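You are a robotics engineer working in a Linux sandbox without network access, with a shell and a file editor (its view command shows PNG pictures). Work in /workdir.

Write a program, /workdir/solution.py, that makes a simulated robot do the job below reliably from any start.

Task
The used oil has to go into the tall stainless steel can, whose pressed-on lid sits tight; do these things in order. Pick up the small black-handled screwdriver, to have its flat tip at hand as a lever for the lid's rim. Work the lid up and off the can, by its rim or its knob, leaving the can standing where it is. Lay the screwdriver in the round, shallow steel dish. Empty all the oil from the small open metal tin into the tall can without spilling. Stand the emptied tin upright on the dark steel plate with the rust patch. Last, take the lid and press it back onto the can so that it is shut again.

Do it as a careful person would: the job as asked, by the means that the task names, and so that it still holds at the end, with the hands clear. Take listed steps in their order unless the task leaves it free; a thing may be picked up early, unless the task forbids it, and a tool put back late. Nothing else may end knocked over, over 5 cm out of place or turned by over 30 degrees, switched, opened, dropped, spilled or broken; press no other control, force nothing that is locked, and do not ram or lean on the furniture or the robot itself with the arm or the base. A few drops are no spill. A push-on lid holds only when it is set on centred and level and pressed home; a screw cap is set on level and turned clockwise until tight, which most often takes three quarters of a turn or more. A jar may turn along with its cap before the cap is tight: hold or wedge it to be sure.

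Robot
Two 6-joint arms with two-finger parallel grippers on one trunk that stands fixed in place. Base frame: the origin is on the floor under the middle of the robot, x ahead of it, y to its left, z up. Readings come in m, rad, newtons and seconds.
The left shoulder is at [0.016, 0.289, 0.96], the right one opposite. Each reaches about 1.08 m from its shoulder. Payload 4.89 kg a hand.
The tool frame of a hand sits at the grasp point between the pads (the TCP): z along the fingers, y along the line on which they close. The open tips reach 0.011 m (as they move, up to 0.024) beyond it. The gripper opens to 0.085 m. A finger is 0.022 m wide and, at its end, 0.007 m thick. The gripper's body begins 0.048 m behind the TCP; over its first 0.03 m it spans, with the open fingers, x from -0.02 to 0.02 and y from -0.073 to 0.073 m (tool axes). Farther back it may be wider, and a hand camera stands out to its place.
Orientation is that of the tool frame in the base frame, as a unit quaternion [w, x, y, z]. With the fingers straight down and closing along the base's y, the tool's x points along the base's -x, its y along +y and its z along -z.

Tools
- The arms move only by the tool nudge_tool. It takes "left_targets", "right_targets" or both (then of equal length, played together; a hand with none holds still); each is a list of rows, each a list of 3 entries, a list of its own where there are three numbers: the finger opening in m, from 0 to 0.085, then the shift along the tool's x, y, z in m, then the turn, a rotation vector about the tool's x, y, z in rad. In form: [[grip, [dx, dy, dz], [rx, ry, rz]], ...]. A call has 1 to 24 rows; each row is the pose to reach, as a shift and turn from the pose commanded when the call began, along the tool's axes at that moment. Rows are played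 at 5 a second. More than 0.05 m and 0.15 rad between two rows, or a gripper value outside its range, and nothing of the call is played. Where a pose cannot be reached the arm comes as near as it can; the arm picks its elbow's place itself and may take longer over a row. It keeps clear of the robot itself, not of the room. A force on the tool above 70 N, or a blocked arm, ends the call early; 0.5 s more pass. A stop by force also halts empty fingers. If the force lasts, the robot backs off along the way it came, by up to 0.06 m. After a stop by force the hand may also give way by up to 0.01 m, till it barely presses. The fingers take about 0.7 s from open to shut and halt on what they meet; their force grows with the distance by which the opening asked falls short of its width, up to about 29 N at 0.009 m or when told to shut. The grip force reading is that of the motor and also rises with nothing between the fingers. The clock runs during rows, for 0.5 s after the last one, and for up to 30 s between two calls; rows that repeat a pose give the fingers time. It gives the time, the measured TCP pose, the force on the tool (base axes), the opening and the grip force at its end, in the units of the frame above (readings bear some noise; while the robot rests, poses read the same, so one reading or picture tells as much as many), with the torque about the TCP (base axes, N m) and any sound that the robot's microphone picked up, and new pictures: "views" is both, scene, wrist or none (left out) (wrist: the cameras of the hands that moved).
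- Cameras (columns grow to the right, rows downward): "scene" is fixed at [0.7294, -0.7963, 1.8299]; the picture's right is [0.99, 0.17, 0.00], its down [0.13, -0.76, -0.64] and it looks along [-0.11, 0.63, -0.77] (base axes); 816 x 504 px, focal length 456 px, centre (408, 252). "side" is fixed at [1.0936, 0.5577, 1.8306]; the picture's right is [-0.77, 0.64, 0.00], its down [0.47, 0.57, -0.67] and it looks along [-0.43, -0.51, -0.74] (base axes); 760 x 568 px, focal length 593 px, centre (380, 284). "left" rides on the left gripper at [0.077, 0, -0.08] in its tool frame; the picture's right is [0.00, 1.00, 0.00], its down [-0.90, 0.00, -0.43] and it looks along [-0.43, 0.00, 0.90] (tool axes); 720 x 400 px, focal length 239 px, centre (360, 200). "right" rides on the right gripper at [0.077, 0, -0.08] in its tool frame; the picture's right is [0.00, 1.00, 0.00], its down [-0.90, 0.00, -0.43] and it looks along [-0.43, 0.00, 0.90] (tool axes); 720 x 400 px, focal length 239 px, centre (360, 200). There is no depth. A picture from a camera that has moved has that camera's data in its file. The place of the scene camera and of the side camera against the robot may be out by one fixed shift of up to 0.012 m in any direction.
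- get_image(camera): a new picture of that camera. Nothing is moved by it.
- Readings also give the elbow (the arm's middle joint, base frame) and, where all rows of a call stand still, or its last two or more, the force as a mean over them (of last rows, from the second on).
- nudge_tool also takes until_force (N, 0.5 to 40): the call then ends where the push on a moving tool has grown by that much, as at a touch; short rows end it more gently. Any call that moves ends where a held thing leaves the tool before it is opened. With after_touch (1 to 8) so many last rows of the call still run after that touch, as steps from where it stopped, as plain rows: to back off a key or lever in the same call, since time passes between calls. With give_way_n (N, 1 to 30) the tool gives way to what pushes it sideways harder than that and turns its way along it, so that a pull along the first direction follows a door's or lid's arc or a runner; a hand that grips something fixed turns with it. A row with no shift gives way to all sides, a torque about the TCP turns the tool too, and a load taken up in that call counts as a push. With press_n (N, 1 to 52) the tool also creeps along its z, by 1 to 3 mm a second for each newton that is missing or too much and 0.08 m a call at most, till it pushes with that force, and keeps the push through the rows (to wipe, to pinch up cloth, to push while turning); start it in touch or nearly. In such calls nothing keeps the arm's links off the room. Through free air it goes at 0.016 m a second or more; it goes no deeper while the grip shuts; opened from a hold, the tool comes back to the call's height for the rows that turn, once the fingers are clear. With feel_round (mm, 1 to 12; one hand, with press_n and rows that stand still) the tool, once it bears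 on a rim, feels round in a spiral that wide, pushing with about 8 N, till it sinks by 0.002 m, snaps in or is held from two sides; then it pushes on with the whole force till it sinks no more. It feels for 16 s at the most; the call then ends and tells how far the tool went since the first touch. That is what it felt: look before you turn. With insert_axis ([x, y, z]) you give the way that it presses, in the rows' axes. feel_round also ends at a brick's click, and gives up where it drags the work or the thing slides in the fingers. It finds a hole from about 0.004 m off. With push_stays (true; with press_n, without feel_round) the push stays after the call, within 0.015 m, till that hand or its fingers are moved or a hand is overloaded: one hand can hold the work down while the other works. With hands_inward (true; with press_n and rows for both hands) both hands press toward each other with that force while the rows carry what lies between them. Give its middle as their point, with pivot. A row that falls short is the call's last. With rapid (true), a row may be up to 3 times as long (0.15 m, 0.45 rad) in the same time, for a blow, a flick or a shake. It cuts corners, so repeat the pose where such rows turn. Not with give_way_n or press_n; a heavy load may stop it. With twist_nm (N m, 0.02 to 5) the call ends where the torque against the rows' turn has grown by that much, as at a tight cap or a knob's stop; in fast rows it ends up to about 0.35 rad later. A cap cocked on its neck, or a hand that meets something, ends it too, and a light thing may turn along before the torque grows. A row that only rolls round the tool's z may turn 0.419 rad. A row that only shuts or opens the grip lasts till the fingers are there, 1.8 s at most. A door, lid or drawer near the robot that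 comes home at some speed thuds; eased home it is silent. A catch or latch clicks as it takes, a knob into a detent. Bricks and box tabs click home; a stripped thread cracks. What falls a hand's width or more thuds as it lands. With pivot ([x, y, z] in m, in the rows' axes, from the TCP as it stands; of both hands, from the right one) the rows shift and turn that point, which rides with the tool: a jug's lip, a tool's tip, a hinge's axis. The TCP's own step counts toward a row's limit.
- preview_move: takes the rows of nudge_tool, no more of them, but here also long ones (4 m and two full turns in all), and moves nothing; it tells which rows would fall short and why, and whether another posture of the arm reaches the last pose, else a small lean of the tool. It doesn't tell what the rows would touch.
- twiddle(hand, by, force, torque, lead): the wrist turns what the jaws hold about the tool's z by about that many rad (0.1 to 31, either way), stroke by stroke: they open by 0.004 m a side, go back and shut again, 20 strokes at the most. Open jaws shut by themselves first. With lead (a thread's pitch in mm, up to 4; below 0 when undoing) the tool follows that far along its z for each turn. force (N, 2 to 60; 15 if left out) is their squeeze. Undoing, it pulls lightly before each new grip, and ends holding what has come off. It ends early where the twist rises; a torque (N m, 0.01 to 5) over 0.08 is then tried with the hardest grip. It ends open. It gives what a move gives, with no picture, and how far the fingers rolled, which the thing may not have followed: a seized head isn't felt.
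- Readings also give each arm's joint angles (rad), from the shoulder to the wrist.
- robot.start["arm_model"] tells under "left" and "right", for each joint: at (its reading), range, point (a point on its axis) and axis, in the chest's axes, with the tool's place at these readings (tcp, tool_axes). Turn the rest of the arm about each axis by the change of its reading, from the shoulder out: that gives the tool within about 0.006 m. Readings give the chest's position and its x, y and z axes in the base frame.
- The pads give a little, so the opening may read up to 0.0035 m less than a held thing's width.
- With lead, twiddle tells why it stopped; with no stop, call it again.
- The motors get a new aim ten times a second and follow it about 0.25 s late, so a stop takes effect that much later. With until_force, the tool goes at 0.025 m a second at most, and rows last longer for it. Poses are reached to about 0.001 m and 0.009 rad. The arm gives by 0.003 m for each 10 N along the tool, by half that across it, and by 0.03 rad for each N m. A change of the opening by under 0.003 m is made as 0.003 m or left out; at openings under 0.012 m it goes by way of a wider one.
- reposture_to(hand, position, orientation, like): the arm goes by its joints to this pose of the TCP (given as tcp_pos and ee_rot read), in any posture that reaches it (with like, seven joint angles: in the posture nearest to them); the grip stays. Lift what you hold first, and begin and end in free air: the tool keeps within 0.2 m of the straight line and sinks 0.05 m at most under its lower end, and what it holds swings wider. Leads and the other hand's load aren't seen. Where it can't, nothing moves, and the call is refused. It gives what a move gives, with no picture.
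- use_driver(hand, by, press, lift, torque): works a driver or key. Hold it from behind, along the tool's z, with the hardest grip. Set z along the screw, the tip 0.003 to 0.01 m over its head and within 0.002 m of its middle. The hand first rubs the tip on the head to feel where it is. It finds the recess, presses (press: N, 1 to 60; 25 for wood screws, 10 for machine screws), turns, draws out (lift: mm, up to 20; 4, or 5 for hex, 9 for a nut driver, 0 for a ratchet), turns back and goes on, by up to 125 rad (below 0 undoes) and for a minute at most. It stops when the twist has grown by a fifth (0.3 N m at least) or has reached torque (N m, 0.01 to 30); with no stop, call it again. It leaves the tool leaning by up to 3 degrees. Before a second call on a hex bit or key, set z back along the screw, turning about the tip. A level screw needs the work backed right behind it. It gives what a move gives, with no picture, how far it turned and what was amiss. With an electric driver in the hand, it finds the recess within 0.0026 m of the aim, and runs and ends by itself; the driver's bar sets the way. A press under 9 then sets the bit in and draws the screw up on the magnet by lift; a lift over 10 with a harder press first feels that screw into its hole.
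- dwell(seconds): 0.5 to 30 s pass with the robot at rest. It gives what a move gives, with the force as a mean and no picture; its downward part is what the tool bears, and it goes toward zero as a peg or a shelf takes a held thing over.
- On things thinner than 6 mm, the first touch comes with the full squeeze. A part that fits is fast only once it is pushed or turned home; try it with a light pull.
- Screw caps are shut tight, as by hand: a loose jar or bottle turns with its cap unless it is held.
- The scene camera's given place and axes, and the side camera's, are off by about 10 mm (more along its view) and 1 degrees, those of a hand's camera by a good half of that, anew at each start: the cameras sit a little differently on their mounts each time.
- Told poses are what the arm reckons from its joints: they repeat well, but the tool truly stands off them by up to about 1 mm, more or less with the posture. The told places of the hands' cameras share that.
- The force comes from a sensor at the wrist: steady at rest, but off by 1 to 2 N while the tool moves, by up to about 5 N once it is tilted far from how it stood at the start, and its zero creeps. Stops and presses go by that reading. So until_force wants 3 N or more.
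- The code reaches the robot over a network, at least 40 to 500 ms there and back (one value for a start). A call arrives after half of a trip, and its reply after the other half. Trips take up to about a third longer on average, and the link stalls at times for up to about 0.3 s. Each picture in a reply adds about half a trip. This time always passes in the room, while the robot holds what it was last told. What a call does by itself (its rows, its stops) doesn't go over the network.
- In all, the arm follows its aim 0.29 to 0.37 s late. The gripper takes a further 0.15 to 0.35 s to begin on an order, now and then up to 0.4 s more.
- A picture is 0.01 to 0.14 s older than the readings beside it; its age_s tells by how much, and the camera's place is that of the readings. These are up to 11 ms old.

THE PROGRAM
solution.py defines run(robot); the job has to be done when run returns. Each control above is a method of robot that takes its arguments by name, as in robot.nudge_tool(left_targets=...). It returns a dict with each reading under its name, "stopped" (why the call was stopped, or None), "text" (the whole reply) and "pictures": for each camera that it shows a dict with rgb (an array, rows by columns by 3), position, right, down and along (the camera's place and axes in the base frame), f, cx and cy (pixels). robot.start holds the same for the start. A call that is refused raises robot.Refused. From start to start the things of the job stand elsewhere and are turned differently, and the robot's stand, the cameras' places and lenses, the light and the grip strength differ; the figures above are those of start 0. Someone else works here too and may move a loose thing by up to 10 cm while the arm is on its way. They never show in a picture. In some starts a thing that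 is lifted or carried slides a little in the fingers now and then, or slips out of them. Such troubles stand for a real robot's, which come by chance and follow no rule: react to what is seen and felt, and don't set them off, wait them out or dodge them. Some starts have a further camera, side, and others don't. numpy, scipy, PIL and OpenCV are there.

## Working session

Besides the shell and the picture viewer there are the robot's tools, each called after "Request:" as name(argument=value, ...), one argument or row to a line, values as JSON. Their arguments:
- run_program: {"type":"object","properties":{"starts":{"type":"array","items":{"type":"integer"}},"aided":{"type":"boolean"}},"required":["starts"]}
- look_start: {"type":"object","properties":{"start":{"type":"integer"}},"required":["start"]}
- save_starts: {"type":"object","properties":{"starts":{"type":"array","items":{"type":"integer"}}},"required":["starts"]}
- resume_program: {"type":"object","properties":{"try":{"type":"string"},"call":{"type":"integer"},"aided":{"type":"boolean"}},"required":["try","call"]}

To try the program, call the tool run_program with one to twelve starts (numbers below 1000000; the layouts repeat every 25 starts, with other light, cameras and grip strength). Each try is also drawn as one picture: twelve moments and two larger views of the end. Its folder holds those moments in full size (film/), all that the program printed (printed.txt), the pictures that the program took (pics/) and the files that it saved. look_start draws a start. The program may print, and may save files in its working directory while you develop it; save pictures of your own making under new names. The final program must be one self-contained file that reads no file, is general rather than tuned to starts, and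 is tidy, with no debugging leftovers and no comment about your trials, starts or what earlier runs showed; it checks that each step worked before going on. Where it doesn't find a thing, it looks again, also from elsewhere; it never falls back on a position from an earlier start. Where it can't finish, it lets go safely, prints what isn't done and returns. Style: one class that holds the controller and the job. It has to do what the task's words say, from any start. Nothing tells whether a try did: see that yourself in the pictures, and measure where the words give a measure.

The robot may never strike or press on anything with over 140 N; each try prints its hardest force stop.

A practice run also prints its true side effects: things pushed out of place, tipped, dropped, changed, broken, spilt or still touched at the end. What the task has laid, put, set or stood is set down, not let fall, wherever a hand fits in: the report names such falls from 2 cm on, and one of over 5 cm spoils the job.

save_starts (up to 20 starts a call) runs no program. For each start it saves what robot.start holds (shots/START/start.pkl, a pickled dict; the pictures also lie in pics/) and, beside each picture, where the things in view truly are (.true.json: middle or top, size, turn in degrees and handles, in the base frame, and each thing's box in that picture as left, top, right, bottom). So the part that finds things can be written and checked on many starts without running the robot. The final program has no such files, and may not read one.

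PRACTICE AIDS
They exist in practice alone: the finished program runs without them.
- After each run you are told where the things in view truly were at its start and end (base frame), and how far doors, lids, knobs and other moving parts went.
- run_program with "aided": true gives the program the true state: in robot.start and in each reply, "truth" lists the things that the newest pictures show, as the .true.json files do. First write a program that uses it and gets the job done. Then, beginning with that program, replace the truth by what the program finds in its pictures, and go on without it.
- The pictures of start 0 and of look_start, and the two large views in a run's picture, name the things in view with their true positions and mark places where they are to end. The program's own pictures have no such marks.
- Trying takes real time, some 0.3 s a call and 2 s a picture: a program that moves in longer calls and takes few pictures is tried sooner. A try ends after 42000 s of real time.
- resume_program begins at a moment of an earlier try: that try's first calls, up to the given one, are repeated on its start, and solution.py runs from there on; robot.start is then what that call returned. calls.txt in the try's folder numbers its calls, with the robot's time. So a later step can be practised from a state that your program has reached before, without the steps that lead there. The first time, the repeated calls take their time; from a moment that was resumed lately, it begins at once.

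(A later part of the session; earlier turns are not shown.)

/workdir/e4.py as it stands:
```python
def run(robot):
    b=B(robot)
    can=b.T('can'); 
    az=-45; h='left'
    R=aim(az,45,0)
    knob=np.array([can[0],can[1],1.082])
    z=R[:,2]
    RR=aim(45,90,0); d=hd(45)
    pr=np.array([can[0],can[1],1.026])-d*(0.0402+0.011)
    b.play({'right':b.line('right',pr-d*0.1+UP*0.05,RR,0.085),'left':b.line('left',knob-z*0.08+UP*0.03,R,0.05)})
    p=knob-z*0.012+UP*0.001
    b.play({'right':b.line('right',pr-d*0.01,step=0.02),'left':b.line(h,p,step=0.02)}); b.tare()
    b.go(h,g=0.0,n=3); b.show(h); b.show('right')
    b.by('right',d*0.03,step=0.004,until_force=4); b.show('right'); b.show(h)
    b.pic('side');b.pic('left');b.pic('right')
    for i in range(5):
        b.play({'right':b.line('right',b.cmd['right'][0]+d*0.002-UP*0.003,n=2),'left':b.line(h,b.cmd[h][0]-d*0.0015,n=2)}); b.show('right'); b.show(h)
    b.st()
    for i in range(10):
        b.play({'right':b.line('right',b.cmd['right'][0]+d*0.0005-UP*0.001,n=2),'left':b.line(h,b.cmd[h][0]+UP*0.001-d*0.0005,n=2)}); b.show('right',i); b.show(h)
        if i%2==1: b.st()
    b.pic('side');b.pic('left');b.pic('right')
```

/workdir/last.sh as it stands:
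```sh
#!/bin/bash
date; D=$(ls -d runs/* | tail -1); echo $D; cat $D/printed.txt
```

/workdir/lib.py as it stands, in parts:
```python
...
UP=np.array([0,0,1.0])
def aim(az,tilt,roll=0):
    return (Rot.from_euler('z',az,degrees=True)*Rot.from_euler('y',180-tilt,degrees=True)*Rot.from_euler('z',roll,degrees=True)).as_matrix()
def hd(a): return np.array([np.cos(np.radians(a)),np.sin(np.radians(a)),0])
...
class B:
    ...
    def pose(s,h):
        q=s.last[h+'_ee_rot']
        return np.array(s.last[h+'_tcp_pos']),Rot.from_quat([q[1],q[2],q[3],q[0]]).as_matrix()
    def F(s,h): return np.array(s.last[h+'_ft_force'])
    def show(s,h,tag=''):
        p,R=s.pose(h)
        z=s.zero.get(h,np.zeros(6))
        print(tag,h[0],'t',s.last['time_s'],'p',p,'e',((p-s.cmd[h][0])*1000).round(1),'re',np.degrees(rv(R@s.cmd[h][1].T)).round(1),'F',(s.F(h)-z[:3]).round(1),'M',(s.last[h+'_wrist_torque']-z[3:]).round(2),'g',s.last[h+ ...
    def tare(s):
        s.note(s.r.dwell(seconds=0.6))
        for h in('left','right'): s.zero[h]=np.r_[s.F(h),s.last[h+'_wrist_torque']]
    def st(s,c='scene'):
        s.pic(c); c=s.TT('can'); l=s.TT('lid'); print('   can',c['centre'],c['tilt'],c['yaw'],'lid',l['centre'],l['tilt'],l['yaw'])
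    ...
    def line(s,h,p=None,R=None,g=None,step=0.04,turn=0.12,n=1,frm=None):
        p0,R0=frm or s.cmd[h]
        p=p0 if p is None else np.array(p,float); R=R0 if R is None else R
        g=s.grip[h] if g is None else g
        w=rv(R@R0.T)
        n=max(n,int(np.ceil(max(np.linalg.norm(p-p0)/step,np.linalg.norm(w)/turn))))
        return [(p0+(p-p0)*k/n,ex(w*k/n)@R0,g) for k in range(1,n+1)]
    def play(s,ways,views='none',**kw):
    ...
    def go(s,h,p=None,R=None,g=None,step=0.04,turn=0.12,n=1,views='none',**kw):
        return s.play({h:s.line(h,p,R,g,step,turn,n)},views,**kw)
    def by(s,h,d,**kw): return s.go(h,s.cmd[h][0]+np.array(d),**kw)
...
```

Request:
run_program(
  starts=[0],
  aided=true,
)

```text
start 0: the program ran to its end; ended at 33 s after 32 calls; force stops 0; side effects: none; picture: runs/007_start0/film.png
truly, at the start (base frame, m): small screwdriver middle [0.696, -0.101, 0.886], turned 99.0 degrees; stainless rag can middle [0.851, 0.011, 0.971], turned 83.0 degrees; steel parts dish middle [0.757, -0.436, 0.901], turned -166.0 degrees; open oil tin middle [0.725, 0.203, 0.901], turned -106.0 degrees; rusty steel plate middle [0.752, 0.38, 0.885], turned 12.0 degrees; rag can lid middle [0.851, 0.011, 1.064], turned 83.0 degrees
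truly, at the end (base frame, m): small screwdriver middle [0.696, -0.101, 0.886], turned 99.0 degrees; stainless rag can middle [0.853, 0.011, 0.971], turned 84.0 degrees; steel parts dish middle [0.757, -0.436, 0.901], turned -166.0 degrees; open oil tin middle [0.725, 0.203, 0.901], turned -106.0 degrees; rusty steel plate middle [0.752, 0.38, 0.885], turned 12.0 degrees; rag can lid middle [0.853, 0.011, 1.064], turned 84.0 degrees; rough steel block middle [0.98, -0.01, 0.895], turned -90.0 degrees; coarse buffing disc middle [0.995, -0.175, 0.885], turned -90.0 degrees; medium buffing disc middle [0.972, -0.285, 0.885], turned -90.0 degrees; tarnished copper bar middle [1.095, -0.188, 0.888], turned -33.0 degrees; plastic rinsing cup middle [1.155, 0.07, 0.918], turned -90.0 degrees; fine buffing disc middle [1.022, -0.325, 0.885], turned -90.0 degrees; tarnished brass block middle [1.095, -0.265, 0.89], turned -128.0 degrees; bright steel plate middle [0.975, 0.325, 0.886], turned -101.0 degrees; oil brush middle [1.105, 0.25, 0.886], turned -107.0 degrees
1  0.1] F [-0.3  0.9  0. ] M [-0.08 -0.04 -0.06] g 0.0 23.3  the right forearm leant on something, up to 66 N hardest press of base, trunk or arm so far: 66 N stops so far: 1
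5 r t 27.5 p [ 0.8129 -0.0286  1.0613] e [0. 0. 0.] re [0. 0. 0.] F [-0.8 -0.1 -0.5] M [-0.01 -0.01  0.01] g 0.0851 0.8 stopped in row 2 (right hand): the arm was blocked (forearm on somethi the right forearm leant on something, up to 71 N hardest press of base, trunk or arm so far: 70 N stops so far: 2
 l t 27.5 p [0.8337 0.0204 1.1122] e [0. 0. 0.] re [0. 0. 0.] F [-0.4  0.3  0.1] M [-0.03 -0.04 -0.01] g 0.0 23.2 stopped in row 2 (right hand): the arm was blocked (forearm on somethi the right forearm leant on something, up to 71 N hardest press of base, trunk or arm so far: 70 N stops so far: 2
   can [0.852, 0.01, 0.971] 0 84.0 lid [0.852, 0.01, 1.064] 0 84.0
6 r t 29.6 p [ 0.8128 -0.0286  1.0606] e [-0.5 -0.4  0.3] re [ 0.  -0.1  0. ] F [-0.4 -0.1 -0.2] M [ 0.04 -0.04 -0.02] g 0.0851 0.1  hardest press of base, trunk or arm so far: 70 N stops so far: 2
 l t 29.6 p [0.8316 0.0202 1.1145] e [-1.7  0.2  1.3] re [0. 0. 0.] F [0.  0.6 0. ] M [-0.05 -0.01 -0.05] g 0.0 23.1  hardest press of base, trunk or arm so far: 70 N stops so far: 2
7 r t 30.7 p [ 0.8135 -0.0284  1.0594] e [-0.1 -0.5  0.1] re [0.1 0.  0.1] F [-1.9 -0.5  1.1] M [0.01 0.06 0.09] g 0.0851 0.1  hardest press of base, trunk or arm so far: 70 N stops so far: 2
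 l t 30.7 p [0.8315 0.0201 1.1153] e [-1.5  0.4  1.1] re [0. 0. 0.] F [-0.1  0.5  0.2] M [-0.04  0.   -0.04] g 0.0 24.2  hardest press of base, trunk or arm so far: 70 N stops so far: 2
   can [0.852, 0.01, 0.971] 0 84.0 lid [0.852, 0.01, 1.064] 0 84.0
8 r t 31.9 p [ 0.8139 -0.0273  1.0585] e [-0.1  0.2  0.2] re [0.1 0.  0.3] F [-1.5 -0.3  0.7] M [0.   0.03 0.04] g 0.0851 0.3  hardest press of base, trunk or arm so far: 70 N stops so far: 2
 l t 31.9 p [0.8305 0.0201 1.1164] e [-2.1  0.8  1.2] re [0. 0. 0.] F [-0.4  0.8 -0.1] M [-0.08 -0.05 -0.04] g 0.0 23.7  hardest press of base, trunk or arm so far: 70 N stops so far: 2
9 r t 33.0 p [ 0.8138 -0.0274  1.0575] e [-0.5 -0.2  0.2] re [0.1 0.  0.1] F [-1.1 -0.1  0.2] M [ 0.    0.   -0.04] g 0.0851 0.5  hardest press of base, trunk or arm so far: 70 N stops so far: 2
 l t 33.0 p [0.8309 0.019  1.1175] e [-1.4  0.   1.3] re [0. 0. 0.] F [-0.2  0.5  0.3] M [-0.02  0.   -0.03] g 0.0 23.4  hardest press of base, trunk or arm so far: 70 N stops so far: 2
   can [0.853, 0.011, 0.971] 0 84.0 lid [0.853, 0.011, 1.064] 0 84.0
```

```bash
cd /workdir; ./last.sh | head -28
```

```text
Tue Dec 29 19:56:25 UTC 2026
runs/007_start0
 l t 9.3 p [0.8382 0.0256 1.1098] e [-1.1  0.5  3. ] re [-0.1 -0.1 -0. ] F [-2.7  1.9  5.1] M [-0.07 -0.01 -0.05] g 0.0 19.0  stops so far: 1
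 r t 9.3 p [ 0.7833 -0.0539  1.056 ] e [-0.7 -0.1  0. ] re [-0.  -0.1 -0.1] F [ 0.   0.2 -0.3] M [ 0.05 -0.04 -0.02] g 0.0851 0.1  stops so far: 1
 r t 11.6 p [ 0.8052 -0.0323  1.0559] e [-0.   0.3 -0.1] re [-0.  -0.1 -0.1] F [ 0.  -0.2  0.7] M [-0.07  0.06  0.04] g 0.0851 0.0  stops so far: 1
 l t 11.6 p [0.8382 0.0256 1.1098] e [-1.1  0.5  3. ] re [-0.1 -0.1 -0. ] F [-2.8  1.5  5. ] M [-0.05 -0.02 -0.02] g 0.0 18.2  stops so far: 1
 r t 13.0 p [ 0.8063 -0.0311  1.0529] e [-0.3  0.1 -0.1] re [-0.  -0.1 -0.1] F [0.1 0.1 0.1] M [-0.01  0.01  0.02] g 0.0851 0.1  stops so far: 1
 l t 13.0 p [0.8372 0.0244 1.1097] e [-1.   0.4  2.9] re [-0.1 -0.1  0.1] F [-1.9  3.5  5.1] M [-0.11 -0.01 -0.06] g 0.0 19.0  stops so far: 1
 r t 14.1 p [ 0.8075 -0.0296  1.0504] e [-0.5  0.2  0.4] re [-0.  -0.1 -0.1] F [-0.1 -0.9  0.8] M [-0.04  0.01 -0.05] g 0.0851 0.5  stops so far: 1
 l t 14.1 p [0.836  0.0238 1.1096] e [-1.2  0.8  2.8] re [ 0.  -0.1  0.2] F [-2.   4.3  5.2] M [-0.06 -0.05 -0.03] g 0.0 18.8  stops so far: 1
 r t 15.2 p [ 0.8089 -0.0291  1.0473] e [-0.6 -0.8  0.3] re [-0.1 -0.2 -0.2] F [-0.7 -2.4  0.7] M [ 0.02 -0.05 -0.15] g 0.0851 0.7  stops so far: 1
 l t 15.2 p [0.8351 0.0241 1.1091] e [-1.   2.2  2.3] re [ 0.1 -0.1  0.2] F [-1.3  5.6  5. ] M [ 0.03 -0.07  0.02] g 0.0 19.3  stops so far: 1
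 r t 16.8 p [ 0.8105 -0.0289  1.0472] e [0. 0. 0.] re [0. 0. 0.] F [ 0.2 -0.4 -0.2] M [0.02 0.   0.  ] g 0.0851 0.2 stopped in row 2 (left hand): the held thing left the tool; the comman the right forearm leant on something, up to 20 N stops so far: 1
 l t 16.8 p [0.834  0.0241 1.1091] e [0. 0. 0.] re [0. 0. 0.] F [-2.3  1.2  2.1] M [-0.03  0.01 -0.04] g 0.0 23.7 stopped in row 2 (left hand): the held thing left the tool; the comman the right forearm leant on something, up to 20 N stops so far: 1
 r t 18.8 p [ 0.8115 -0.0287  1.048 ] e [-0.4 -1.2  3.8] re [ 0.  -0.3  0.1] F [-0.2 -0.5  0.3] M [-0.02  0.01 -0.07] g 0.0851 0.7  the right forearm leant on something, up to 31 N stops so far: 1
 l t 18.8 p [0.8332 0.0232 1.1094] e [0.3 0.2 0.3] re [-0.  -0.1  0. ] F [-2.3  0.3  2.2] M [-0.06 -0.04 -0.04] g 0.0 23.1  the right forearm leant on something, up to 31 N stops so far: 1
   can [0.851, 0.01, 0.971] 0 84.0 lid [0.851, 0.01, 1.064] 0 84.0
0 r t 20.1 p [ 0.8113 -0.0286  1.0484] e [-1.  -1.5  5.2] re [ 0.  -0.4 -0. ] F [ 0.1 -0.2 -0.3] M [ 0.04 -0.02 -0.03] g 0.0851 0.3  the right forearm leant on something, up to 36 N hardest press of base, trunk or arm so far: 36 N stops so far: 1
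 l t 20.1 p [0.833  0.023  1.1096] e [ 0.4  0.3 -0.5] re [ 0.1 -0.1  0.1] F [-0.9  1.5  0.1] M [ 0.01 -0.09  0.03] g 0.0 22.9  the right forearm leant on something, up to 36 N hardest press of base, trunk or arm so far: 36 N stops so far: 1
1 r t 21.2 p [ 0.8114 -0.0284  1.0486] e [-1.2 -1.6  6.4] re [ 0.  -0.4 -0. ] F [-0.3 -0.5 -0.4] M [ 0.05 -0.04 -0.05] g 0.0851 0.5  the right forearm leant on something, up to 42 N hardest press of base, trunk or arm so far: 42 N stops so far: 1
 l t 21.2 p [0.8323 0.0221 1.1109] e [ 0.1 -0.2 -0.2] re [ 0.  -0.2  0.1] F [-0.8  0.9  0.1] M [-0.08 -0.09 -0.03] g 0.0 23.6  the right forearm leant on something, up to 42 N hardest press of base, trunk or arm so far: 42 N stops so far: 1
   can [0.851, 0.01, 0.971] 0 84.0 lid [0.851, 0.01, 1.064] 0 84.0
2 r t 23.3 p [ 0.8116 -0.0284  1.0488] e [-1.4 -2.   7.6] re [ 0.1 -0.6 -0. ] F [ 0.  -0.8 -0.3] M [ 0.02 -0.01 -0.03] g 0.0851 0.2  the right forearm leant on something, up to 49 N hardest press of base, trunk or arm so far: 49 N stops so far: 1
 l t 23.3 p [0.8325 0.0217 1.1114] e [ 0.6 -0.3 -0.7] re [ 0.  -0.2  0.1] F [-0.3  1.3 -0.3] M [-0.15 -0.05 -0.07] g 0.0 23.2  the right forearm leant on something, up to 49 N hardest press of base, trunk or arm so far: 49 N stops so far: 1
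3 r t 24.4 p [ 0.8118 -0.0282  1.0492] e [-1.5 -2.1  9. ] re [-0.  -0.6 -0.1] F [-0.1 -0.4 -0.6] M [ 0.04 -0.05  0.  ] g 0.0851 0.4  the right forearm leant on something, up to 61 N hardest press of base, trunk or arm so far: 61 N stops so far: 1
 l t 24.4 p [0.8326 0.0208 1.1129] e [ 1.1 -0.8 -0.2] re [ 0.1 -0.1  0.1] F [-0.5  1.3 -0.3] M [-0.15 -0.08 -0.07] g 0.0 23.2  the right forearm leant on something, up to 61 N hardest press of base, trunk or arm so far: 61 N stops so far: 1
   can [0.851, 0.01, 0.971] 0 84.0 lid [0.851, 0.01, 1.064] 0 84.0
4 r t 25.8 p [ 0.8117 -0.0282  1.0494] e [-2.  -2.5 10.2] re [ 0.1 -0.8 -0.1] F [-0.3 -0.7 -0.5] M [ 0.05 -0.03 -0.01] g 0.0851 0.2  the right forearm leant on something, up to 66 N hardest press of base, trunk or arm so far: 66 N stops so far: 1
```

View /workdir/runs/007_start0/film.png

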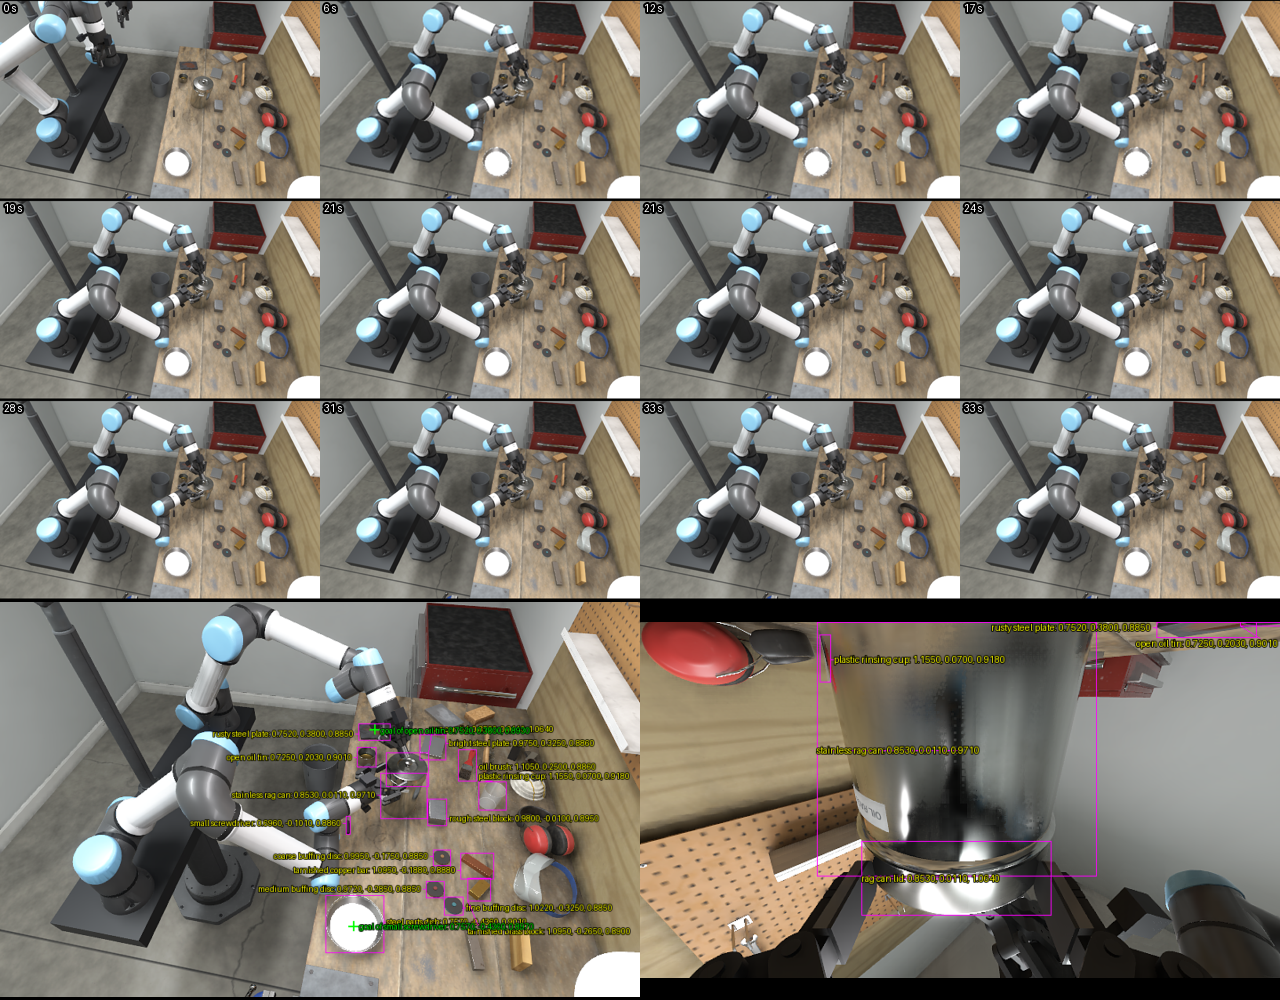

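```bash
cd /workdir; sed -i 's/RR=aim(45,90,0)/RR=aim(45,75,0)/; s/1.026\])-d\*(0.0402+0.011)/1.027])-d*(0.0402+0.013)/' e4.py; cat lib.py e4.py > solution.py
```

```text
(no output)
```

Request:
run_program(
  starts=[0],
  aided=true,
)

```text
start 0: the program ran to its end; ended at 28 s after 32 calls; force stops 0; side effects: rag can is still touched; picture: runs/008_start0/film.png
truly, at the start (base frame, m): small screwdriver middle [0.696, -0.101, 0.886], turned 99.0 degrees; stainless rag can middle [0.851, 0.011, 0.971], turned 83.0 degrees; steel parts dish middle [0.757, -0.436, 0.901], turned -166.0 degrees; open oil tin middle [0.725, 0.203, 0.901], turned -106.0 degrees; rusty steel plate middle [0.752, 0.38, 0.885], turned 12.0 degrees; rag can lid middle [0.851, 0.011, 1.064], turned 83.0 degrees
truly, at the end (base frame, m): small screwdriver middle [0.696, -0.101, 0.886], turned 99.0 degrees; stainless rag can middle [0.859, 0.018, 0.977], turned 82.0 degrees; steel parts dish middle [0.757, -0.436, 0.901], turned -166.0 degrees; open oil tin middle [0.725, 0.203, 0.901], turned -106.0 degrees; rusty steel plate middle [0.752, 0.38, 0.885], turned 12.0 degrees; rag can lid middle [0.849, 0.009, 1.073], turned 83.0 degrees; rough steel block middle [0.98, -0.01, 0.895], turned -90.0 degrees; coarse buffing disc middle [0.995, -0.175, 0.885], turned -90.0 degrees; medium buffing disc middle [0.972, -0.285, 0.885], turned -90.0 degrees; tarnished copper bar middle [1.095, -0.188, 0.888], turned -33.0 degrees; plastic rinsing cup middle [1.155, 0.07, 0.918], turned -90.0 degrees; fine buffing disc middle [1.022, -0.325, 0.885], turned -90.0 degrees; tarnished brass block middle [1.095, -0.265, 0.89], turned -128.0 degrees; bright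 steel plate middle [0.975, 0.325, 0.886], turned -101.0 degrees; oil brush middle [1.105, 0.25, 0.886], turned -107.0 degrees
 g 0.0228 28.8 
   can [0.851, 0.012, 0.971] 0 83.0 lid [0.851, 0.011, 1.064] 0 83.0
2 r t 19.5 p [ 0.8169 -0.0229  1.0168] e [-6.1 -6.4  8.1] re [ 0.7 -0.8  0.4] F [-20.2 -15.7  13.6] M [ 0.35 -0.18  0.36] g 0.0859 1.1  heard: pop
 l t 19.5 p [0.8433 0.0174 1.0936] e [ 4.7  6.8 -0.9] re [ 0.6 -0.7  0.9] F [16.8 13.  -3.5] M [ 0.15 -0.33 -0.02] g 0.0228 28.5  heard: pop
3 r t 20.6 p [ 0.8169 -0.0229  1.0164] e [-6.5 -6.8  8.7] re [ 0.7 -0.9  0.4] F [-19.4 -17.1  15. ] M [ 0.37 -0.2   0.38] g 0.0859 1.4 
 l t 20.6 p [0.8432 0.0173 1.0937] e [ 4.9  7.  -1.8] re [ 0.7 -0.6  0.7] F [16.3 13.4 -5. ] M [ 0.18 -0.35 -0.03] g 0.0228 28.6 
   can [0.852, 0.013, 0.972] 1 82.0 lid [0.85, 0.011, 1.065] 1 83.0
4 r t 21.8 p [ 0.8172 -0.0224  1.0155] e [-6.5 -6.6  8.8] re [ 0.7 -1.   0.4] F [-20.8 -17.3  14.9] M [ 0.34 -0.16  0.41] g 0.0859 0.5 
 l t 21.8 p [0.8426 0.017  1.0962] e [ 4.7  7.1 -0.3] re [ 0.8 -0.9  0.8] F [17.1 14.1 -3.5] M [ 0.24 -0.44 -0.01] g 0.0228 28.4 
5 r t 22.9 p [ 0.8175 -0.0224  1.0152] e [-6.6 -7.   9.5] re [ 0.8 -1.1  0.4] F [-21.3 -18.4  14.7] M [ 0.39 -0.19  0.39] g 0.0859 1.3 
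 l t 22.9 p [0.8431 0.0168 1.0962] e [ 5.5  7.2 -1.3] re [ 0.8 -0.8  0.7] F [17.5 15.2 -3.5] M [ 0.25 -0.39 -0.05] g 0.0228 29.0 
   can [0.854, 0.014, 0.973] 2 82.0 lid [0.85, 0.011, 1.067] 2 83.0
6 r t 24.1 p [ 0.8175 -0.0226  1.015 ] e [-6.9 -7.5 10.3] re [ 0.8 -1.2  0.4] F [-22.8 -18.7  16.4] M [ 0.38 -0.19  0.38] g 0.0859 0.9 
 l t 24.1 p [0.8428 0.0165 1.0964] e [ 5.6  7.3 -2.1] re [ 0.8 -0.8  0.8] F [18.4 15.2 -5.1] M [ 0.25 -0.4  -0.02] g 0.0228 28.4 
7 r t 25.2 p [ 0.8186 -0.0214  1.0116] e [-6.2 -6.7  7.9] re [ 0.6 -1.   0.3] F [-19.1 -18.   11.5] M [ 0.3  -0.17  0.32] g 0.0855 0.8 
 l t 25.2 p [0.842  0.0159 1.0996] e [5.1 7.  0.1] re [ 1.1 -1.2  0.9] F [15.7 14.7 -2.2] M [ 0.35 -0.57 -0.03] g 0.0232 29.0 
   can [0.856, 0.016, 0.975] 4 82.0 lid [0.85, 0.01, 1.07] 5 83.0
8 r t 26.4 p [ 0.8181 -0.0213  1.0107] e [-7.1 -7.   8. ] re [ 0.6 -0.9  0.3] F [-21.  -18.1  12.3] M [ 0.31 -0.15  0.41] g 0.0859 1.6 
 l t 26.4 p [0.841  0.0159 1.1004] e [ 4.5  7.4 -0.1] re [ 1.  -1.1  0.9] F [17.  14.2 -3.2] M [ 0.33 -0.51 -0.02] g 0.0232 28.9 
9 r t 27.5 p [ 0.8197 -0.0205  1.01  ] e [-5.8 -6.5  8.3] re [ 0.6 -0.9  0.2] F [-18.  -16.4  10.7] M [ 0.26 -0.16  0.32] g 0.0859 0.6 
 l t 27.5 p [0.8403 0.0146 1.1024] e [4.1 6.4 0.9] re [ 1.  -1.2  0.7] F [14.5 13.1 -1.6] M [ 0.38 -0.57  0.  ] g 0.0236 28.4 
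   can [0.859, 0.018, 0.977] 7 82.0 lid [0.849, 0.009, 1.073] 7 83.0
```

```bash
cd /workdir; ./last.sh | head -28
```

```text
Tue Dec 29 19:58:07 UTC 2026
runs/008_start0
 l t 8.5 p [0.8447 0.018  1.0928] e [-0.3  1.   1.3] re [-0.2 -0.1  0.2] F [1.9 0.2 3.3] M [-0.04  0.03 -0.02] g 0.0228 29.5 
 r t 8.5 p [ 0.806  -0.0339  1.027 ] e [-0.3 -0.2  0. ] re [ 0.1 -0.2 -0.1] F [ 0.  -0.1  0.3] M [-0.03  0.02  0.01] g 0.0851 0.0 
 r t 10.2 p [ 0.8149 -0.0246  1.0267] e [0. 0. 0.] re [0. 0. 0.] F [ 0.5 -0.3  0.4] M [0.01 0.08 0.09] g 0.0851 0.0 stopped in row 5 (right hand): the force on the tool changed by as muc
 l t 10.2 p [0.8451 0.0186 1.093 ] e [0.1 1.6 1.5] re [ 0.1 -0.3  0.3] F [1.3 1.9 0.7] M [-0.01 -0.11  0.01] g 0.0228 29.0 stopped in row 5 (right hand): the force on the tool changed by as muc
 r t 11.5 p [ 0.8154 -0.0242  1.0252] e [-0.9 -1.   1.5] re [ 0.1 -0.1  0.1] F [-2.8 -1.5  2.3] M [0.03 0.06 0.15] g 0.0855 0.5 
 l t 11.5 p [0.8447 0.0181 1.093 ] e [0.8 2.2 1.5] re [-0.  -0.3  0.2] F [3.3 3.  0. ] M [-0.02 -0.13 -0.05] g 0.0228 28.6 
 r t 12.6 p [ 0.8158 -0.024   1.0239] e [-1.9 -2.2  3.2] re [ 0.3 -0.2  0.1] F [-7.4 -4.5  5.1] M [0.11 0.   0.18] g 0.0855 0.7 
 l t 12.6 p [0.8448 0.0181 1.093 ] e [1.9 3.2 1.5] re [ 0.  -0.3  0.4] F [6.7 5.6 0.1] M [-0.03 -0.04 -0.06] g 0.0228 28.7 
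 r t 13.7 p [ 0.8154 -0.0245  1.0229] e [-3.7 -4.1  5.2] re [ 0.4 -0.5  0.2] F [-11.1  -8.6   8.4] M [0.16 0.   0.28] g 0.0855 0.7 
 l t 13.7 p [0.8442 0.0178 1.0932] e [2.4 4.  1.7] re [ 0.1 -0.4  0.6] F [10.1  8.   0. ] M [-0.03 -0.15 -0.01] g 0.0228 28.3 
 r t 14.8 p [ 0.8159 -0.024   1.0213] e [-4.7 -5.1  6.6] re [ 0.5 -0.7  0.3] F [-16.2 -11.5  11.3] M [ 0.27 -0.08  0.32] g 0.0859 1.4 
 l t 14.8 p [0.8443 0.018  1.0932] e [3.5 5.2 1.7] re [-0.  -0.4  0.5] F [13.9 10.   0.1] M [-0.09 -0.12  0.01] g 0.0228 28.4 
 r t 15.9 p [ 0.8157 -0.0237  1.02  ] e [-6.3 -6.2  8.3] re [ 0.8 -0.9  0.5] F [-20.  -15.3  14.3] M [ 0.37 -0.15  0.37] g 0.0859 0.8 
 l t 15.9 p [0.8438 0.0178 1.0933] e [4.1 6.1 1.8] re [ 0.1 -0.5  0.7] F [16.6 12.6  0.2] M [-0.03 -0.1   0.04] g 0.0228 28.5 
   can [0.851, 0.011, 0.971] 0 83.0 lid [0.851, 0.011, 1.065] 0 83.0
0 r t 17.1 p [ 0.816  -0.0236  1.0196] e [-6.3 -6.4  8.9] re [ 0.7 -1.   0.4] F [-21.7 -17.4  15. ] M [ 0.41 -0.19  0.37] g 0.0859 0.9 
 l t 17.1 p [0.8441 0.0179 1.0932] e [4.8 6.6 0.7] re [ 0.2 -0.4  0.9] F [17.5 13.1 -2.1] M [-0.13 -0.17  0.08] g 0.0228 28.5 
1 r t 18.2 p [ 0.816  -0.0237  1.0193] e [-6.7 -6.9  9.6] re [ 0.8 -1.2  0.4] F [-21.8 -17.5  17. ] M [ 0.4  -0.18  0.38] g 0.0859 1.3 
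 l t 18.2 p [0.8441 0.0179 1.0932] e [ 5.1  6.9 -0.3] re [ 0.2 -0.4  0.9] F [17.8 13.4 -1.9] M [-0.08 -0.13  0.09] g 0.0228 28.8 
   can [0.851, 0.012, 0.971] 0 83.0 lid [0.851, 0.011, 1.064] 0 83.0
2 r t 19.5 p [ 0.8169 -0.0229  1.0168] e [-6.1 -6.4  8.1] re [ 0.7 -0.8  0.4] F [-20.2 -15.7  13.6] M [ 0.35 -0.18  0.36] g 0.0859 1.1  heard: pop
 l t 19.5 p [0.8433 0.0174 1.0936] e [ 4.7  6.8 -0.9] re [ 0.6 -0.7  0.9] F [16.8 13.  -3.5] M [ 0.15 -0.33 -0.02] g 0.0228 28.5  heard: pop
3 r t 20.6 p [ 0.8169 -0.0229  1.0164] e [-6.5 -6.8  8.7] re [ 0.7 -0.9  0.4] F [-19.4 -17.1  15. ] M [ 0.37 -0.2   0.38] g 0.0859 1.4 
 l t 20.6 p [0.8432 0.0173 1.0937] e [ 4.9  7.  -1.8] re [ 0.7 -0.6  0.7] F [16.3 13.4 -5. ] M [ 0.18 -0.35 -0.03] g 0.0228 28.6 
   can [0.852, 0.013, 0.972] 1 82.0 lid [0.85, 0.011, 1.065] 1 83.0
4 r t 21.8 p [ 0.8172 -0.0224  1.0155] e [-6.5 -6.6  8.8] re [ 0.7 -1.   0.4] F [-20.8 -17.3  14.9] M [ 0.34 -0.16  0.41] g 0.0859 0.5 
```

```bash
cd /workdir; cat > e5.py <<'E'
def heard(b):
    return [l for l in b.last['text'].split('\n') if l.startswith('heard')]
def run(robot):
    b=B(robot)
    can=b.T('can'); 
    az=-45; h='left'
    R=aim(az,45,0)
    knob=np.array([can[0],can[1],1.082])
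    z=R[:,2]
    RR=aim(45,75,0); d=hd(45)
    pr=np.array([can[0],can[1],1.027])-d*(0.0402+0.013)
    b.play({'right':b.line('right',pr-d*0.1+UP*0.05,RR,0.085),'left':b.line('left',knob-z*0.08+UP*0.03,R,0.05)})
    p=knob-z*0.012+UP*0.003
    b.play({'right':b.line('right',pr-d*0.01,step=0.02),'left':b.line(h,p,step=0.02)}); b.tare()
    b.go(h,g=0.0,n=3); b.show(h); b.show('right')
    b.by('right',d*0.03,step=0.004,until_force=4); b.show('right'); b.show(h)
    l0=b.cmd[h][0].copy(); r0=b.cmd['right'][0].copy()
    def to(K,T,Fd,tag):
        N=K+0.3*max(Fd-T,0)
        b.play({'right':b.line('right',r0+d*N/2900-UP*Fd/1700,n=2),'left':b.line(h,l0-d*K/2800+UP*T/2000,n=2)})
        fl=b.F(h)-b.zero[h][:3]; fr=b.F('right')-b.zero['right'][:3]
        print(tag,'K %.1f T %.1f N %.1f F %.1f'%(fl@d,-fl[2],-fr@d,fr[2]),'dl',((b.pose(h)[0]-l0)*1000).round(1),'dr',((b.pose('right')[0]-r0)*1000).round(1),heard(b),b.last['stopped'] or '')
        return bool(heard(b))
    def reset():
        b.st()
        b.play({'right':b.line('right',r0-d*0.01,n=4),'left':b.line(h,l0,n=4)}); b.st()
        for i in range(6):
            b.go(h,l0-UP*0.004*(i+1),n=2); b.show(h)
            if heard(b): break
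        b.go(h,l0,n=3); b.st()
        b.go('right',r0,n=3)
    for K in (5,10,15,20,25,30,35):
        if to(K,-4,K*0.5,'push only'): break
    reset()
    for K in (10,15,25):
        pop=False
        for k in np.arange(5,K+1,5): to(k,0,k*0.6,'load')
        for T in np.arange(2,16,2):
            if to(K,T,K*0.6+T*0.3,'pull'): break
        reset()
E
cat lib.py e5.py > solution.py
```

```text
(no output)
```

Request:
run_program(
  starts=[0],
  aided=true,
)

```text
start 0: the program ran to its end; ended at 92 s after 87 calls; force stops 0; side effects: rag can is still touched; picture: runs/009_start0/film.png
truly, at the start (base frame, m): small screwdriver middle [0.696, -0.101, 0.886], turned 99.0 degrees; stainless rag can middle [0.851, 0.011, 0.971], turned 83.0 degrees; steel parts dish middle [0.757, -0.436, 0.901], turned -166.0 degrees; open oil tin middle [0.725, 0.203, 0.901], turned -106.0 degrees; rusty steel plate middle [0.752, 0.38, 0.885], turned 12.0 degrees; rag can lid middle [0.851, 0.011, 1.064], turned 83.0 degrees
truly, at the end (base frame, m): small screwdriver middle [0.696, -0.101, 0.886], turned 99.0 degrees; stainless rag can middle [0.852, 0.012, 0.972], turned 84.0 degrees; steel parts dish middle [0.757, -0.436, 0.901], turned -166.0 degrees; open oil tin middle [0.725, 0.203, 0.901], turned -106.0 degrees; rusty steel plate middle [0.752, 0.38, 0.885], turned 12.0 degrees; rag can lid middle [0.852, 0.011, 1.065], turned 88.0 degrees; rough steel block middle [0.98, -0.01, 0.895], turned -90.0 degrees; coarse buffing disc middle [0.995, -0.175, 0.885], turned -90.0 degrees; medium buffing disc middle [0.972, -0.285, 0.885], turned -90.0 degrees; tarnished copper bar middle [1.095, -0.188, 0.888], turned -33.0 degrees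; plastic rinsing cup middle [1.155, 0.07, 0.918], turned -90.0 degrees; fine buffing disc middle [1.022, -0.325, 0.885], turned -90.0 degrees; tarnished brass block middle [1.095, -0.265, 0.89], turned -128.0 degrees; bright steel plate middle [0.975, 0.325, 0.886], turned -101.0 degrees; oil brush middle [1.105, 0.25, 0.886], turned -107.0 degrees
M [ 0.   -0.21 -0.02] g 0.0224 28.6 
 l t 61.5 p [0.8462 0.0194 1.0944] e [ 1.2  2.4 12.9] re [-0.2 -1.4  0.2] F [ 6.6  2.2 20.2] M [-0.03 -0.31  0.02] g 0.0224 28.8 
 l t 62.6 p [0.846  0.0198 1.0937] e [ 1.   2.8 16.2] re [-0.3 -1.7  0.2] F [ 8.2  2.7 25.4] M [-0.03 -0.34  0.03] g 0.0224 29.1 
 l t 63.7 p [0.8464 0.0205 1.0934] e [ 1.4  3.5 19.9] re [-0.5 -1.8  0.3] F [ 9.2  3.  32.1] M [-0.13 -0.24  0.06] g 0.0224 28.5 
 l t 64.8 p [0.8462 0.0208 1.0932] e [ 1.2  3.8 23.7] re [-0.8 -2.1  0.3] F [10.8  3.5 38.2] M [-0.22 -0.23  0.03] g 0.0224 29.1 
   can [0.851, 0.012, 0.971] 0 84.0 lid [0.851, 0.011, 1.065] 0 87.0
load K 6.5 T 4.0 N 6.3 F 3.3 dl [0.2 1.  0. ] dr [ 0.5 -0.3 -0.8] [] 
load K 10.1 T 3.9 N 10.8 F 5.0 dl [0.  1.  0.1] dr [ 0.5 -0.2 -1.1] [] 
load K 14.8 T 3.9 N 16.5 F 8.2 dl [0.1 1.1 0.4] dr [ 0.9  0.3 -1.5] [] 
load K 19.2 T 2.8 N 21.6 F 8.9 dl [-0.6  1.1  0.1] dr [ 0.6  0.5 -1.7] [] 
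load K 24.3 T 2.2 N 28.0 F 12.0 dl [-0.6  0.9  0.2] dr [ 0.8  0.4 -1.9] [] 
pull K 23.6 T 4.0 N 26.9 F 12.3 dl [-0.7  0.7  1.1] dr [ 1.1  0.8 -1.9] [] 
pull K 22.3 T 5.8 N 25.4 F 14.3 dl [-1.1  0.5  1.2] dr [ 0.9  0.7 -2. ] [] 
pull K 22.2 T 5.9 N 25.3 F 14.3 dl [-1.1  0.5  1.3] dr [ 0.9  0.9 -1.8] [] 
pull K 22.1 T 7.2 N 25.5 F 14.1 dl [-1.1  0.3  1.3] dr [ 0.9  0.7 -2. ] [] 
pull K 19.0 T 4.9 N 20.9 F 9.8 dl [-1.6  0.   3.6] dr [ 2.   1.  -4.3] [] 
pull K 18.3 T 5.6 N 20.9 F 9.8 dl [-1.7 -0.8  4.5] dr [ 2.8  1.4 -5.2] [] 
pull K 16.6 T 5.8 N 18.6 F 9.6 dl [-2.2 -1.   5.3] dr [ 2.8  1.6 -6.5] [] 
   can [0.858, 0.017, 0.976] 6 84.0 lid [0.851, 0.01, 1.069] 6 88.0
   can [0.856, 0.014, 0.974] 3 84.0 lid [0.853, 0.011, 1.067] 3 88.0
 l t 83.5 p [0.8451 0.0189 1.0961] e [0.1 1.9 6.6] re [-0.  -0.7  0.2] F [3.6 2.7 8.3] M [ 0.   -0.11 -0.05] g 0.0224 28.4 
 l t 84.6 p [0.8453 0.0197 1.0956] e [ 0.3  2.7 10.1] re [ 0.  -1.1  0.3] F [ 4.8  4.1 14.2] M [-0.02 -0.2  -0.05] g 0.0224 28.5 
 l t 85.7 p [0.8458 0.0204 1.0955] e [ 0.8  3.4 14. ] re [-0.2 -1.4  0.2] F [ 5.7  4.4 19.2] M [-0.08 -0.34  0.  ] g 0.0224 29.6 
 l t 86.8 p [0.8457 0.0207 1.0946] e [ 0.7  3.7 17.1] re [-0.2 -1.9  0.3] F [ 7.5  5.8 25.7] M [-0.02 -0.42 -0.02] g 0.0224 29.0 
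 l t 88.0 p [0.8459 0.0209 1.0944] e [ 0.9  3.9 20.9] re [-0.3 -2.2  0.3] F [ 9.   5.2 30.7] M [-0.05 -0.41 -0.02] g 0.0224 28.9 
 l t 89.0 p [0.8468 0.0215 1.0941] e [ 1.8  4.5 24.6] re [-0.5 -2.4  0.3] F [10.9  5.1 36.8] M [-0.11 -0.38 -0.03] g 0.0224 28.8 
   can [0.852, 0.012, 0.972] 1 84.0 lid [0.852, 0.011, 1.065] 1 88.0
```

```bash
cd /workdir; ./last.sh | head -62
```

```text
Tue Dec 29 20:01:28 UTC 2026
runs/009_start0
 l t 8.3 p [0.845  0.0177 1.0936] e [0.  0.7 0.1] re [ 0.  -0.   0.1] F [0.2 0.7 0.1] M [-0.03 -0.03  0.01] g 0.0228 28.5 
 r t 8.3 p [ 0.8068 -0.0336  1.0273] e [0.5 0.1 0.3] re [-0.1  0.2 -0.1] F [-0.2 -0.1 -0.3] M [ 0.03 -0.04 -0.01] g 0.0851 0.1 
 r t 10.0 p [ 0.8154 -0.0241  1.0271] e [0. 0. 0.] re [0. 0. 0.] F [0.1 0.3 0. ] M [0.01 0.03 0.07] g 0.0851 0.2 stopped in row 6 (right hand): the force on the tool changed by as muc
 l t 10.0 p [0.845  0.0184 1.0934] e [ 0.   1.4 -0.1] re [ 0.1 -0.2  0.1] F [0.5 1.5 0. ] M [ 0.04  0.   -0.02] g 0.0228 28.0 stopped in row 6 (right hand): the force on the tool changed by as muc
push only K 6.4 T -3.2 N 5.5 F 1.4 dl [-0.3  1.4 -0.1] dr [0.1 0.1 0. ] [] 
push only K 10.1 T -3.2 N 10.3 F 5.1 dl [-0.5  1.4 -0.1] dr [ 0.2  0.3 -0.1] [] 
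push only K 14.5 T -3.1 N 16.7 F 6.5 dl [-0.4  1.5 -0.1] dr [ 0.3  0.4 -0.4] [] 
push only K 19.5 T -3.4 N 22.6 F 7.9 dl [-1.   1.   0.1] dr [ 0.1  0.2 -0.5] [] 
push only K 24.0 T -3.3 N 27.8 F 10.6 dl [-0.9  1.1  0. ] dr [ 0.4  0.5 -0.7] [] 
push only K 27.5 T -2.9 N 32.0 F 12.3 dl [-1.   1.2  0. ] dr [ 0.5  0.6 -0.8] [] 
push only K 32.7 T -3.1 N 38.9 F 13.1 dl [-1.2  1.4 -0.1] dr [ 0.7  0.8 -0.9] [] 
   can [0.851, 0.012, 0.971] 0 83.0 lid [0.851, 0.012, 1.064] 0 84.0
   can [0.85, 0.011, 0.971] 0 83.0 lid [0.85, 0.011, 1.064] 0 83.0
 l t 20.5 p [0.844  0.0177 1.0934] e [-1.   0.7  3.9] re [-0.3 -0.2  0. ] F [-2.2 -1.1  5.7] M [-0.11  0.05 -0.03] g 0.0224 28.5 
 l t 21.6 p [0.8439 0.0178 1.0933] e [-1.1  0.8  7.8] re [-0.3 -0.5  0. ] F [-1.3 -1.1 12.2] M [-0.16 -0.04 -0.08] g 0.0224 28.7 
 l t 22.7 p [0.8438 0.0178 1.0932] e [-1.2  0.8 11.7] re [-0.6 -1.1 -0.1] F [-0.3 -1.3 18.5] M [-0.19 -0.12 -0.11] g 0.0224 28.7 
 l t 23.8 p [0.8441 0.0179 1.0929] e [-0.9  0.9 15.4] re [-0.7 -1.1 -0.2] F [ 1.3 -1.9 23.6] M [-0.28 -0.09 -0.1 ] g 0.0224 29.3 
 l t 24.9 p [0.844  0.018  1.0927] e [-1.   1.  19.2] re [-0.9 -1.3 -0.2] F [ 2.7 -1.9 30.2] M [-0.38 -0.07 -0.12] g 0.0224 28.5 
 l t 26.0 p [0.8439 0.018  1.0926] e [-1.1  1.  23.1] re [-1.  -1.6 -0.3] F [ 3.6 -2.  36.2] M [-0.44 -0.05 -0.14] g 0.0224 28.6 
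   can [0.851, 0.011, 0.971] 0 83.0 lid [0.851, 0.011, 1.064] 0 84.0
load K 4.8 T 0.3 N 5.4 F 0.7 dl [ 0.2  0.7 -0.2] dr [ 0.1 -0.1 -0.4] [] 
load K 8.8 T 0.6 N 7.6 F 3.5 dl [-0.6  0.6  1.4] dr [ 1.1  0.7 -1.7] ['heard: pop'] 
pull K 8.0 T 2.1 N 6.9 F 3.5 dl [-0.4  0.4  1.6] dr [ 1.2  0.7 -1.8] [] 
pull K 8.7 T 3.0 N 8.3 F 3.4 dl [-0.6  0.   2.3] dr [ 0.9  0.4 -1.7] [] 
pull K 7.4 T 2.2 N 7.1 F 4.5 dl [-0.6  0.2  2.9] dr [ 0.9  0.5 -2.6] [] 
pull K 7.5 T 3.0 N 7.4 F 4.2 dl [-0.5 -0.3  3.4] dr [ 0.8  0.2 -2.8] [] 
pull K 6.9 T 4.5 N 7.3 F 4.8 dl [-0.7 -0.2  3.9] dr [ 0.7  0.  -3.1] [] 
pull K 6.4 T 4.7 N 7.8 F 4.5 dl [-0.8 -0.2  4.2] dr [ 0.7  0.  -3.3] [] 
pull K 7.0 T 4.6 N 7.6 F 3.5 dl [-1.1  0.   5.5] dr [ 0.8  0.2 -3.7] [] 
   can [0.852, 0.012, 0.972] 1 82.0 lid [0.85, 0.01, 1.07] 1 84.0
   can [0.851, 0.01, 0.971] 0 82.0 lid [0.851, 0.011, 1.065] 0 84.0
 l t 41.4 p [0.8445 0.0176 1.0937] e [-0.5  0.6  4.2] re [-0.2 -0.2  0.1] F [-0.4 -1.2  6.7] M [-0.12  0.01  0.  ] g 0.0224 28.9 
 l t 42.5 p [0.8444 0.0171 1.0926] e [-0.6  0.1  7.1] re [-0.4 -0.5 -0. ] F [ 0.2 -3.6 11.2] M [-0.2  -0.01 -0.08] g 0.0224 28.0  heard: snap
   can [0.851, 0.01, 0.971] 0 82.0 lid [0.851, 0.01, 1.064] 0 84.0
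load K 5.9 T 3.6 N 6.2 F 2.0 dl [ 0.   0.4 -0.3] dr [ 0.2 -0.6 -0.2] [] 
load K 10.1 T 4.1 N 11.4 F 5.6 dl [-0.1  0.4 -0.3] dr [ 0.4 -0.4 -0.8] [] 
load K 14.0 T 3.6 N 16.3 F 8.5 dl [0.1 0.6 0.1] dr [ 0.9  0.  -1.1] [] 
pull K 13.6 T 3.8 N 15.6 F 8.8 dl [-0.1  0.6  0.1] dr [ 0.8  0.  -1.1] [] 
pull K 13.6 T 5.7 N 16.0 F 9.0 dl [-0.1  0.4  0.2] dr [ 0.8  0.  -1.2] [] 
pull K 13.4 T 6.9 N 14.7 F 9.0 dl [-0.2  0.2  0.6] dr [ 0.9 -0.1 -1.7] [] 
pull K 12.9 T 7.3 N 13.9 F 7.5 dl [-0.7 -0.3  1.8] dr [ 1.3  0.2 -2.2] [] 
pull K 12.3 T 7.7 N 14.0 F 8.1 dl [-0.9  0.   1.8] dr [ 1.2  0.3 -2.4] [] 
pull K 10.6 T 7.5 N 11.7 F 6.5 dl [-1.2 -0.3  2.9] dr [ 1.8  0.4 -3.7] [] 
pull K 9.4 T 8.1 N 9.5 F 4.7 dl [-1.  -0.4  3.5] dr [ 2.   0.7 -5.1] [] 
   can [0.856, 0.014, 0.975] 4 83.0 lid [0.851, 0.01, 1.068] 4 85.0
   can [0.855, 0.012, 0.973] 2 83.0 lid [0.852, 0.011, 1.066] 2 85.0
 l t 59.3 p [0.8455 0.0186 1.0948] e [0.5 1.6 5.3] re [-0.  -0.4  0.1] F [3.2 1.1 8. ] M [ 0.   -0.09  0.  ] g 0.0224 28.3 
 l t 60.4 p [0.8456 0.0187 1.0947] e [0.6 1.7 9.2] re [-0.2 -1.   0.2] F [ 5.1  1.8 14.3] M [ 0.   -0.21 -0.02] g 0.0224 28.6 
 l t 61.5 p [0.8462 0.0194 1.0944] e [ 1.2  2.4 12.9] re [-0.2 -1.4  0.2] F [ 6.6  2.2 20.2] M [-0.03 -0.31  0.02] g 0.0224 28.8 
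 l t 62.6 p [0.846  0.0198 1.0937] e [ 1.   2.8 16.2] re [-0.3 -1.7  0.2] F [ 8.2  2.7 25.4] M [-0.03 -0.34  0.03] g 0.0224 29.1 
 l t 63.7 p [0.8464 0.0205 1.0934] e [ 1.4  3.5 19.9] re [-0.5 -1.8  0.3] F [ 9.2  3.  32.1] M [-0.13 -0.24  0.06] g 0.0224 28.5 
 l t 64.8 p [0.8462 0.0208 1.0932] e [ 1.2  3.8 23.7] re [-0.8 -2.1  0.3] F [10.8  3.5 38.2] M [-0.22 -0.23  0.03] g 0.0224 29.1 
   can [0.851, 0.012, 0.971] 0 84.0 lid [0.851, 0.011, 1.065] 0 87.0
load K 6.5 T 4.0 N 6.3 F 3.3 dl [0.2 1.  0. ] dr [ 0.5 -0.3 -0.8] [] 
load K 10.1 T 3.9 N 10.8 F 5.0 dl [0.  1.  0.1] dr [ 0.5 -0.2 -1.1] [] 
load K 14.8 T 3.9 N 16.5 F 8.2 dl [0.1 1.1 0.4] dr [ 0.9  0.3 -1.5] [] 
load K 19.2 T 2.8 N 21.6 F 8.9 dl [-0.6  1.1  0.1] dr [ 0.6  0.5 -1.7] [] 
load K 24.3 T 2.2 N 28.0 F 12.0 dl [-0.6  0.9  0.2] dr [ 0.8  0.4 -1.9] [] 
pull K 23.6 T 4.0 N 26.9 F 12.3 dl [-0.7  0.7  1.1] dr [ 1.1  0.8 -1.9] [] 
pull K 22.3 T 5.8 N 25.4 F 14.3 dl [-1.1  0.5  1.2] dr [ 0.9  0.7 -2. ] [] 
```

```bash
cd /workdir; cat > e6.py <<'E'
def heard(b):
    return [l for l in b.last['text'].split('\n') if l.startswith('heard')]
def run(robot):
    b=B(robot)
    can=b.T('can'); 
    az=-45; h='left'
    R=aim(az,45,0)
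    knob=np.array([can[0],can[1],1.082])
    z=R[:,2]
    RR=aim(45,75,0); d=hd(45)
    pr=np.array([can[0],can[1],1.027])-d*(0.0402+0.013)
    b.play({'right':b.line('right',pr-d*0.06+UP*0.05,RR,0.085),'left':b.line('left',knob-z*0.08+UP*0.03,R,0.05)})
    p=knob-z*0.012+UP*0.003
    b.play({'right':b.line('right',pr-d*0.01,step=0.02),'left':b.line(h,p,step=0.02)}); b.tare()
    b.go(h,g=0.0,n=3); b.show(h); b.show('right')
    b.by('right',d*0.03,step=0.004,until_force=4); b.show('right'); b.show(h)
    l0=b.cmd[h][0].copy(); r0=b.cmd['right'][0].copy()
    def to(K,T,Fd,tag):
        N=K+0.3*max(Fd-T,0)
        wr=b.line('right',r0+d*N/2900-UP*Fd/1700,n=2); wl=b.line(h,l0-d*K/2800+UP*T/2000,n=2)
        b.play({'right':wr+wr[-1:]*3,'left':wl+wl[-1:]*3})
        fl=b.F(h)-b.zero[h][:3]; fr=b.F('right')-b.zero['right'][:3]
        print(tag,'K %.1f T %.1f N %.1f F %.1f'%(fl@d,-fl[2],-fr@d,fr[2]),'dl',((b.pose(h)[0]-l0)*1000).round(1),'dr',((b.pose('right')[0]-r0)*1000).round(1),heard(b),b.last['stopped'] or '')
        return bool(heard(b))
    to(4,-2,2,'load')
    to(8,-2,4,'load')
    for T in np.arange(0,14,1.5):
        if to(8+T*0.3,T,5+T*0.3,'pull'): break
    b.st()
    b.play({'right':b.line('right',r0-d*0.01,n=4),'left':b.line(h,l0,n=4)})
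    b.by(h,[0,0,0.03],step=0.005); b.show(h); b.st()
E
cat lib.py e6.py > solution.py; cat > last.sh <<'E'
#!/bin/bash
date; for D in $(ls -d runs/* | tail -${1:-1}); do echo "== $D"; cat $D/printed.txt; done
E
```

```text
(no output)
```

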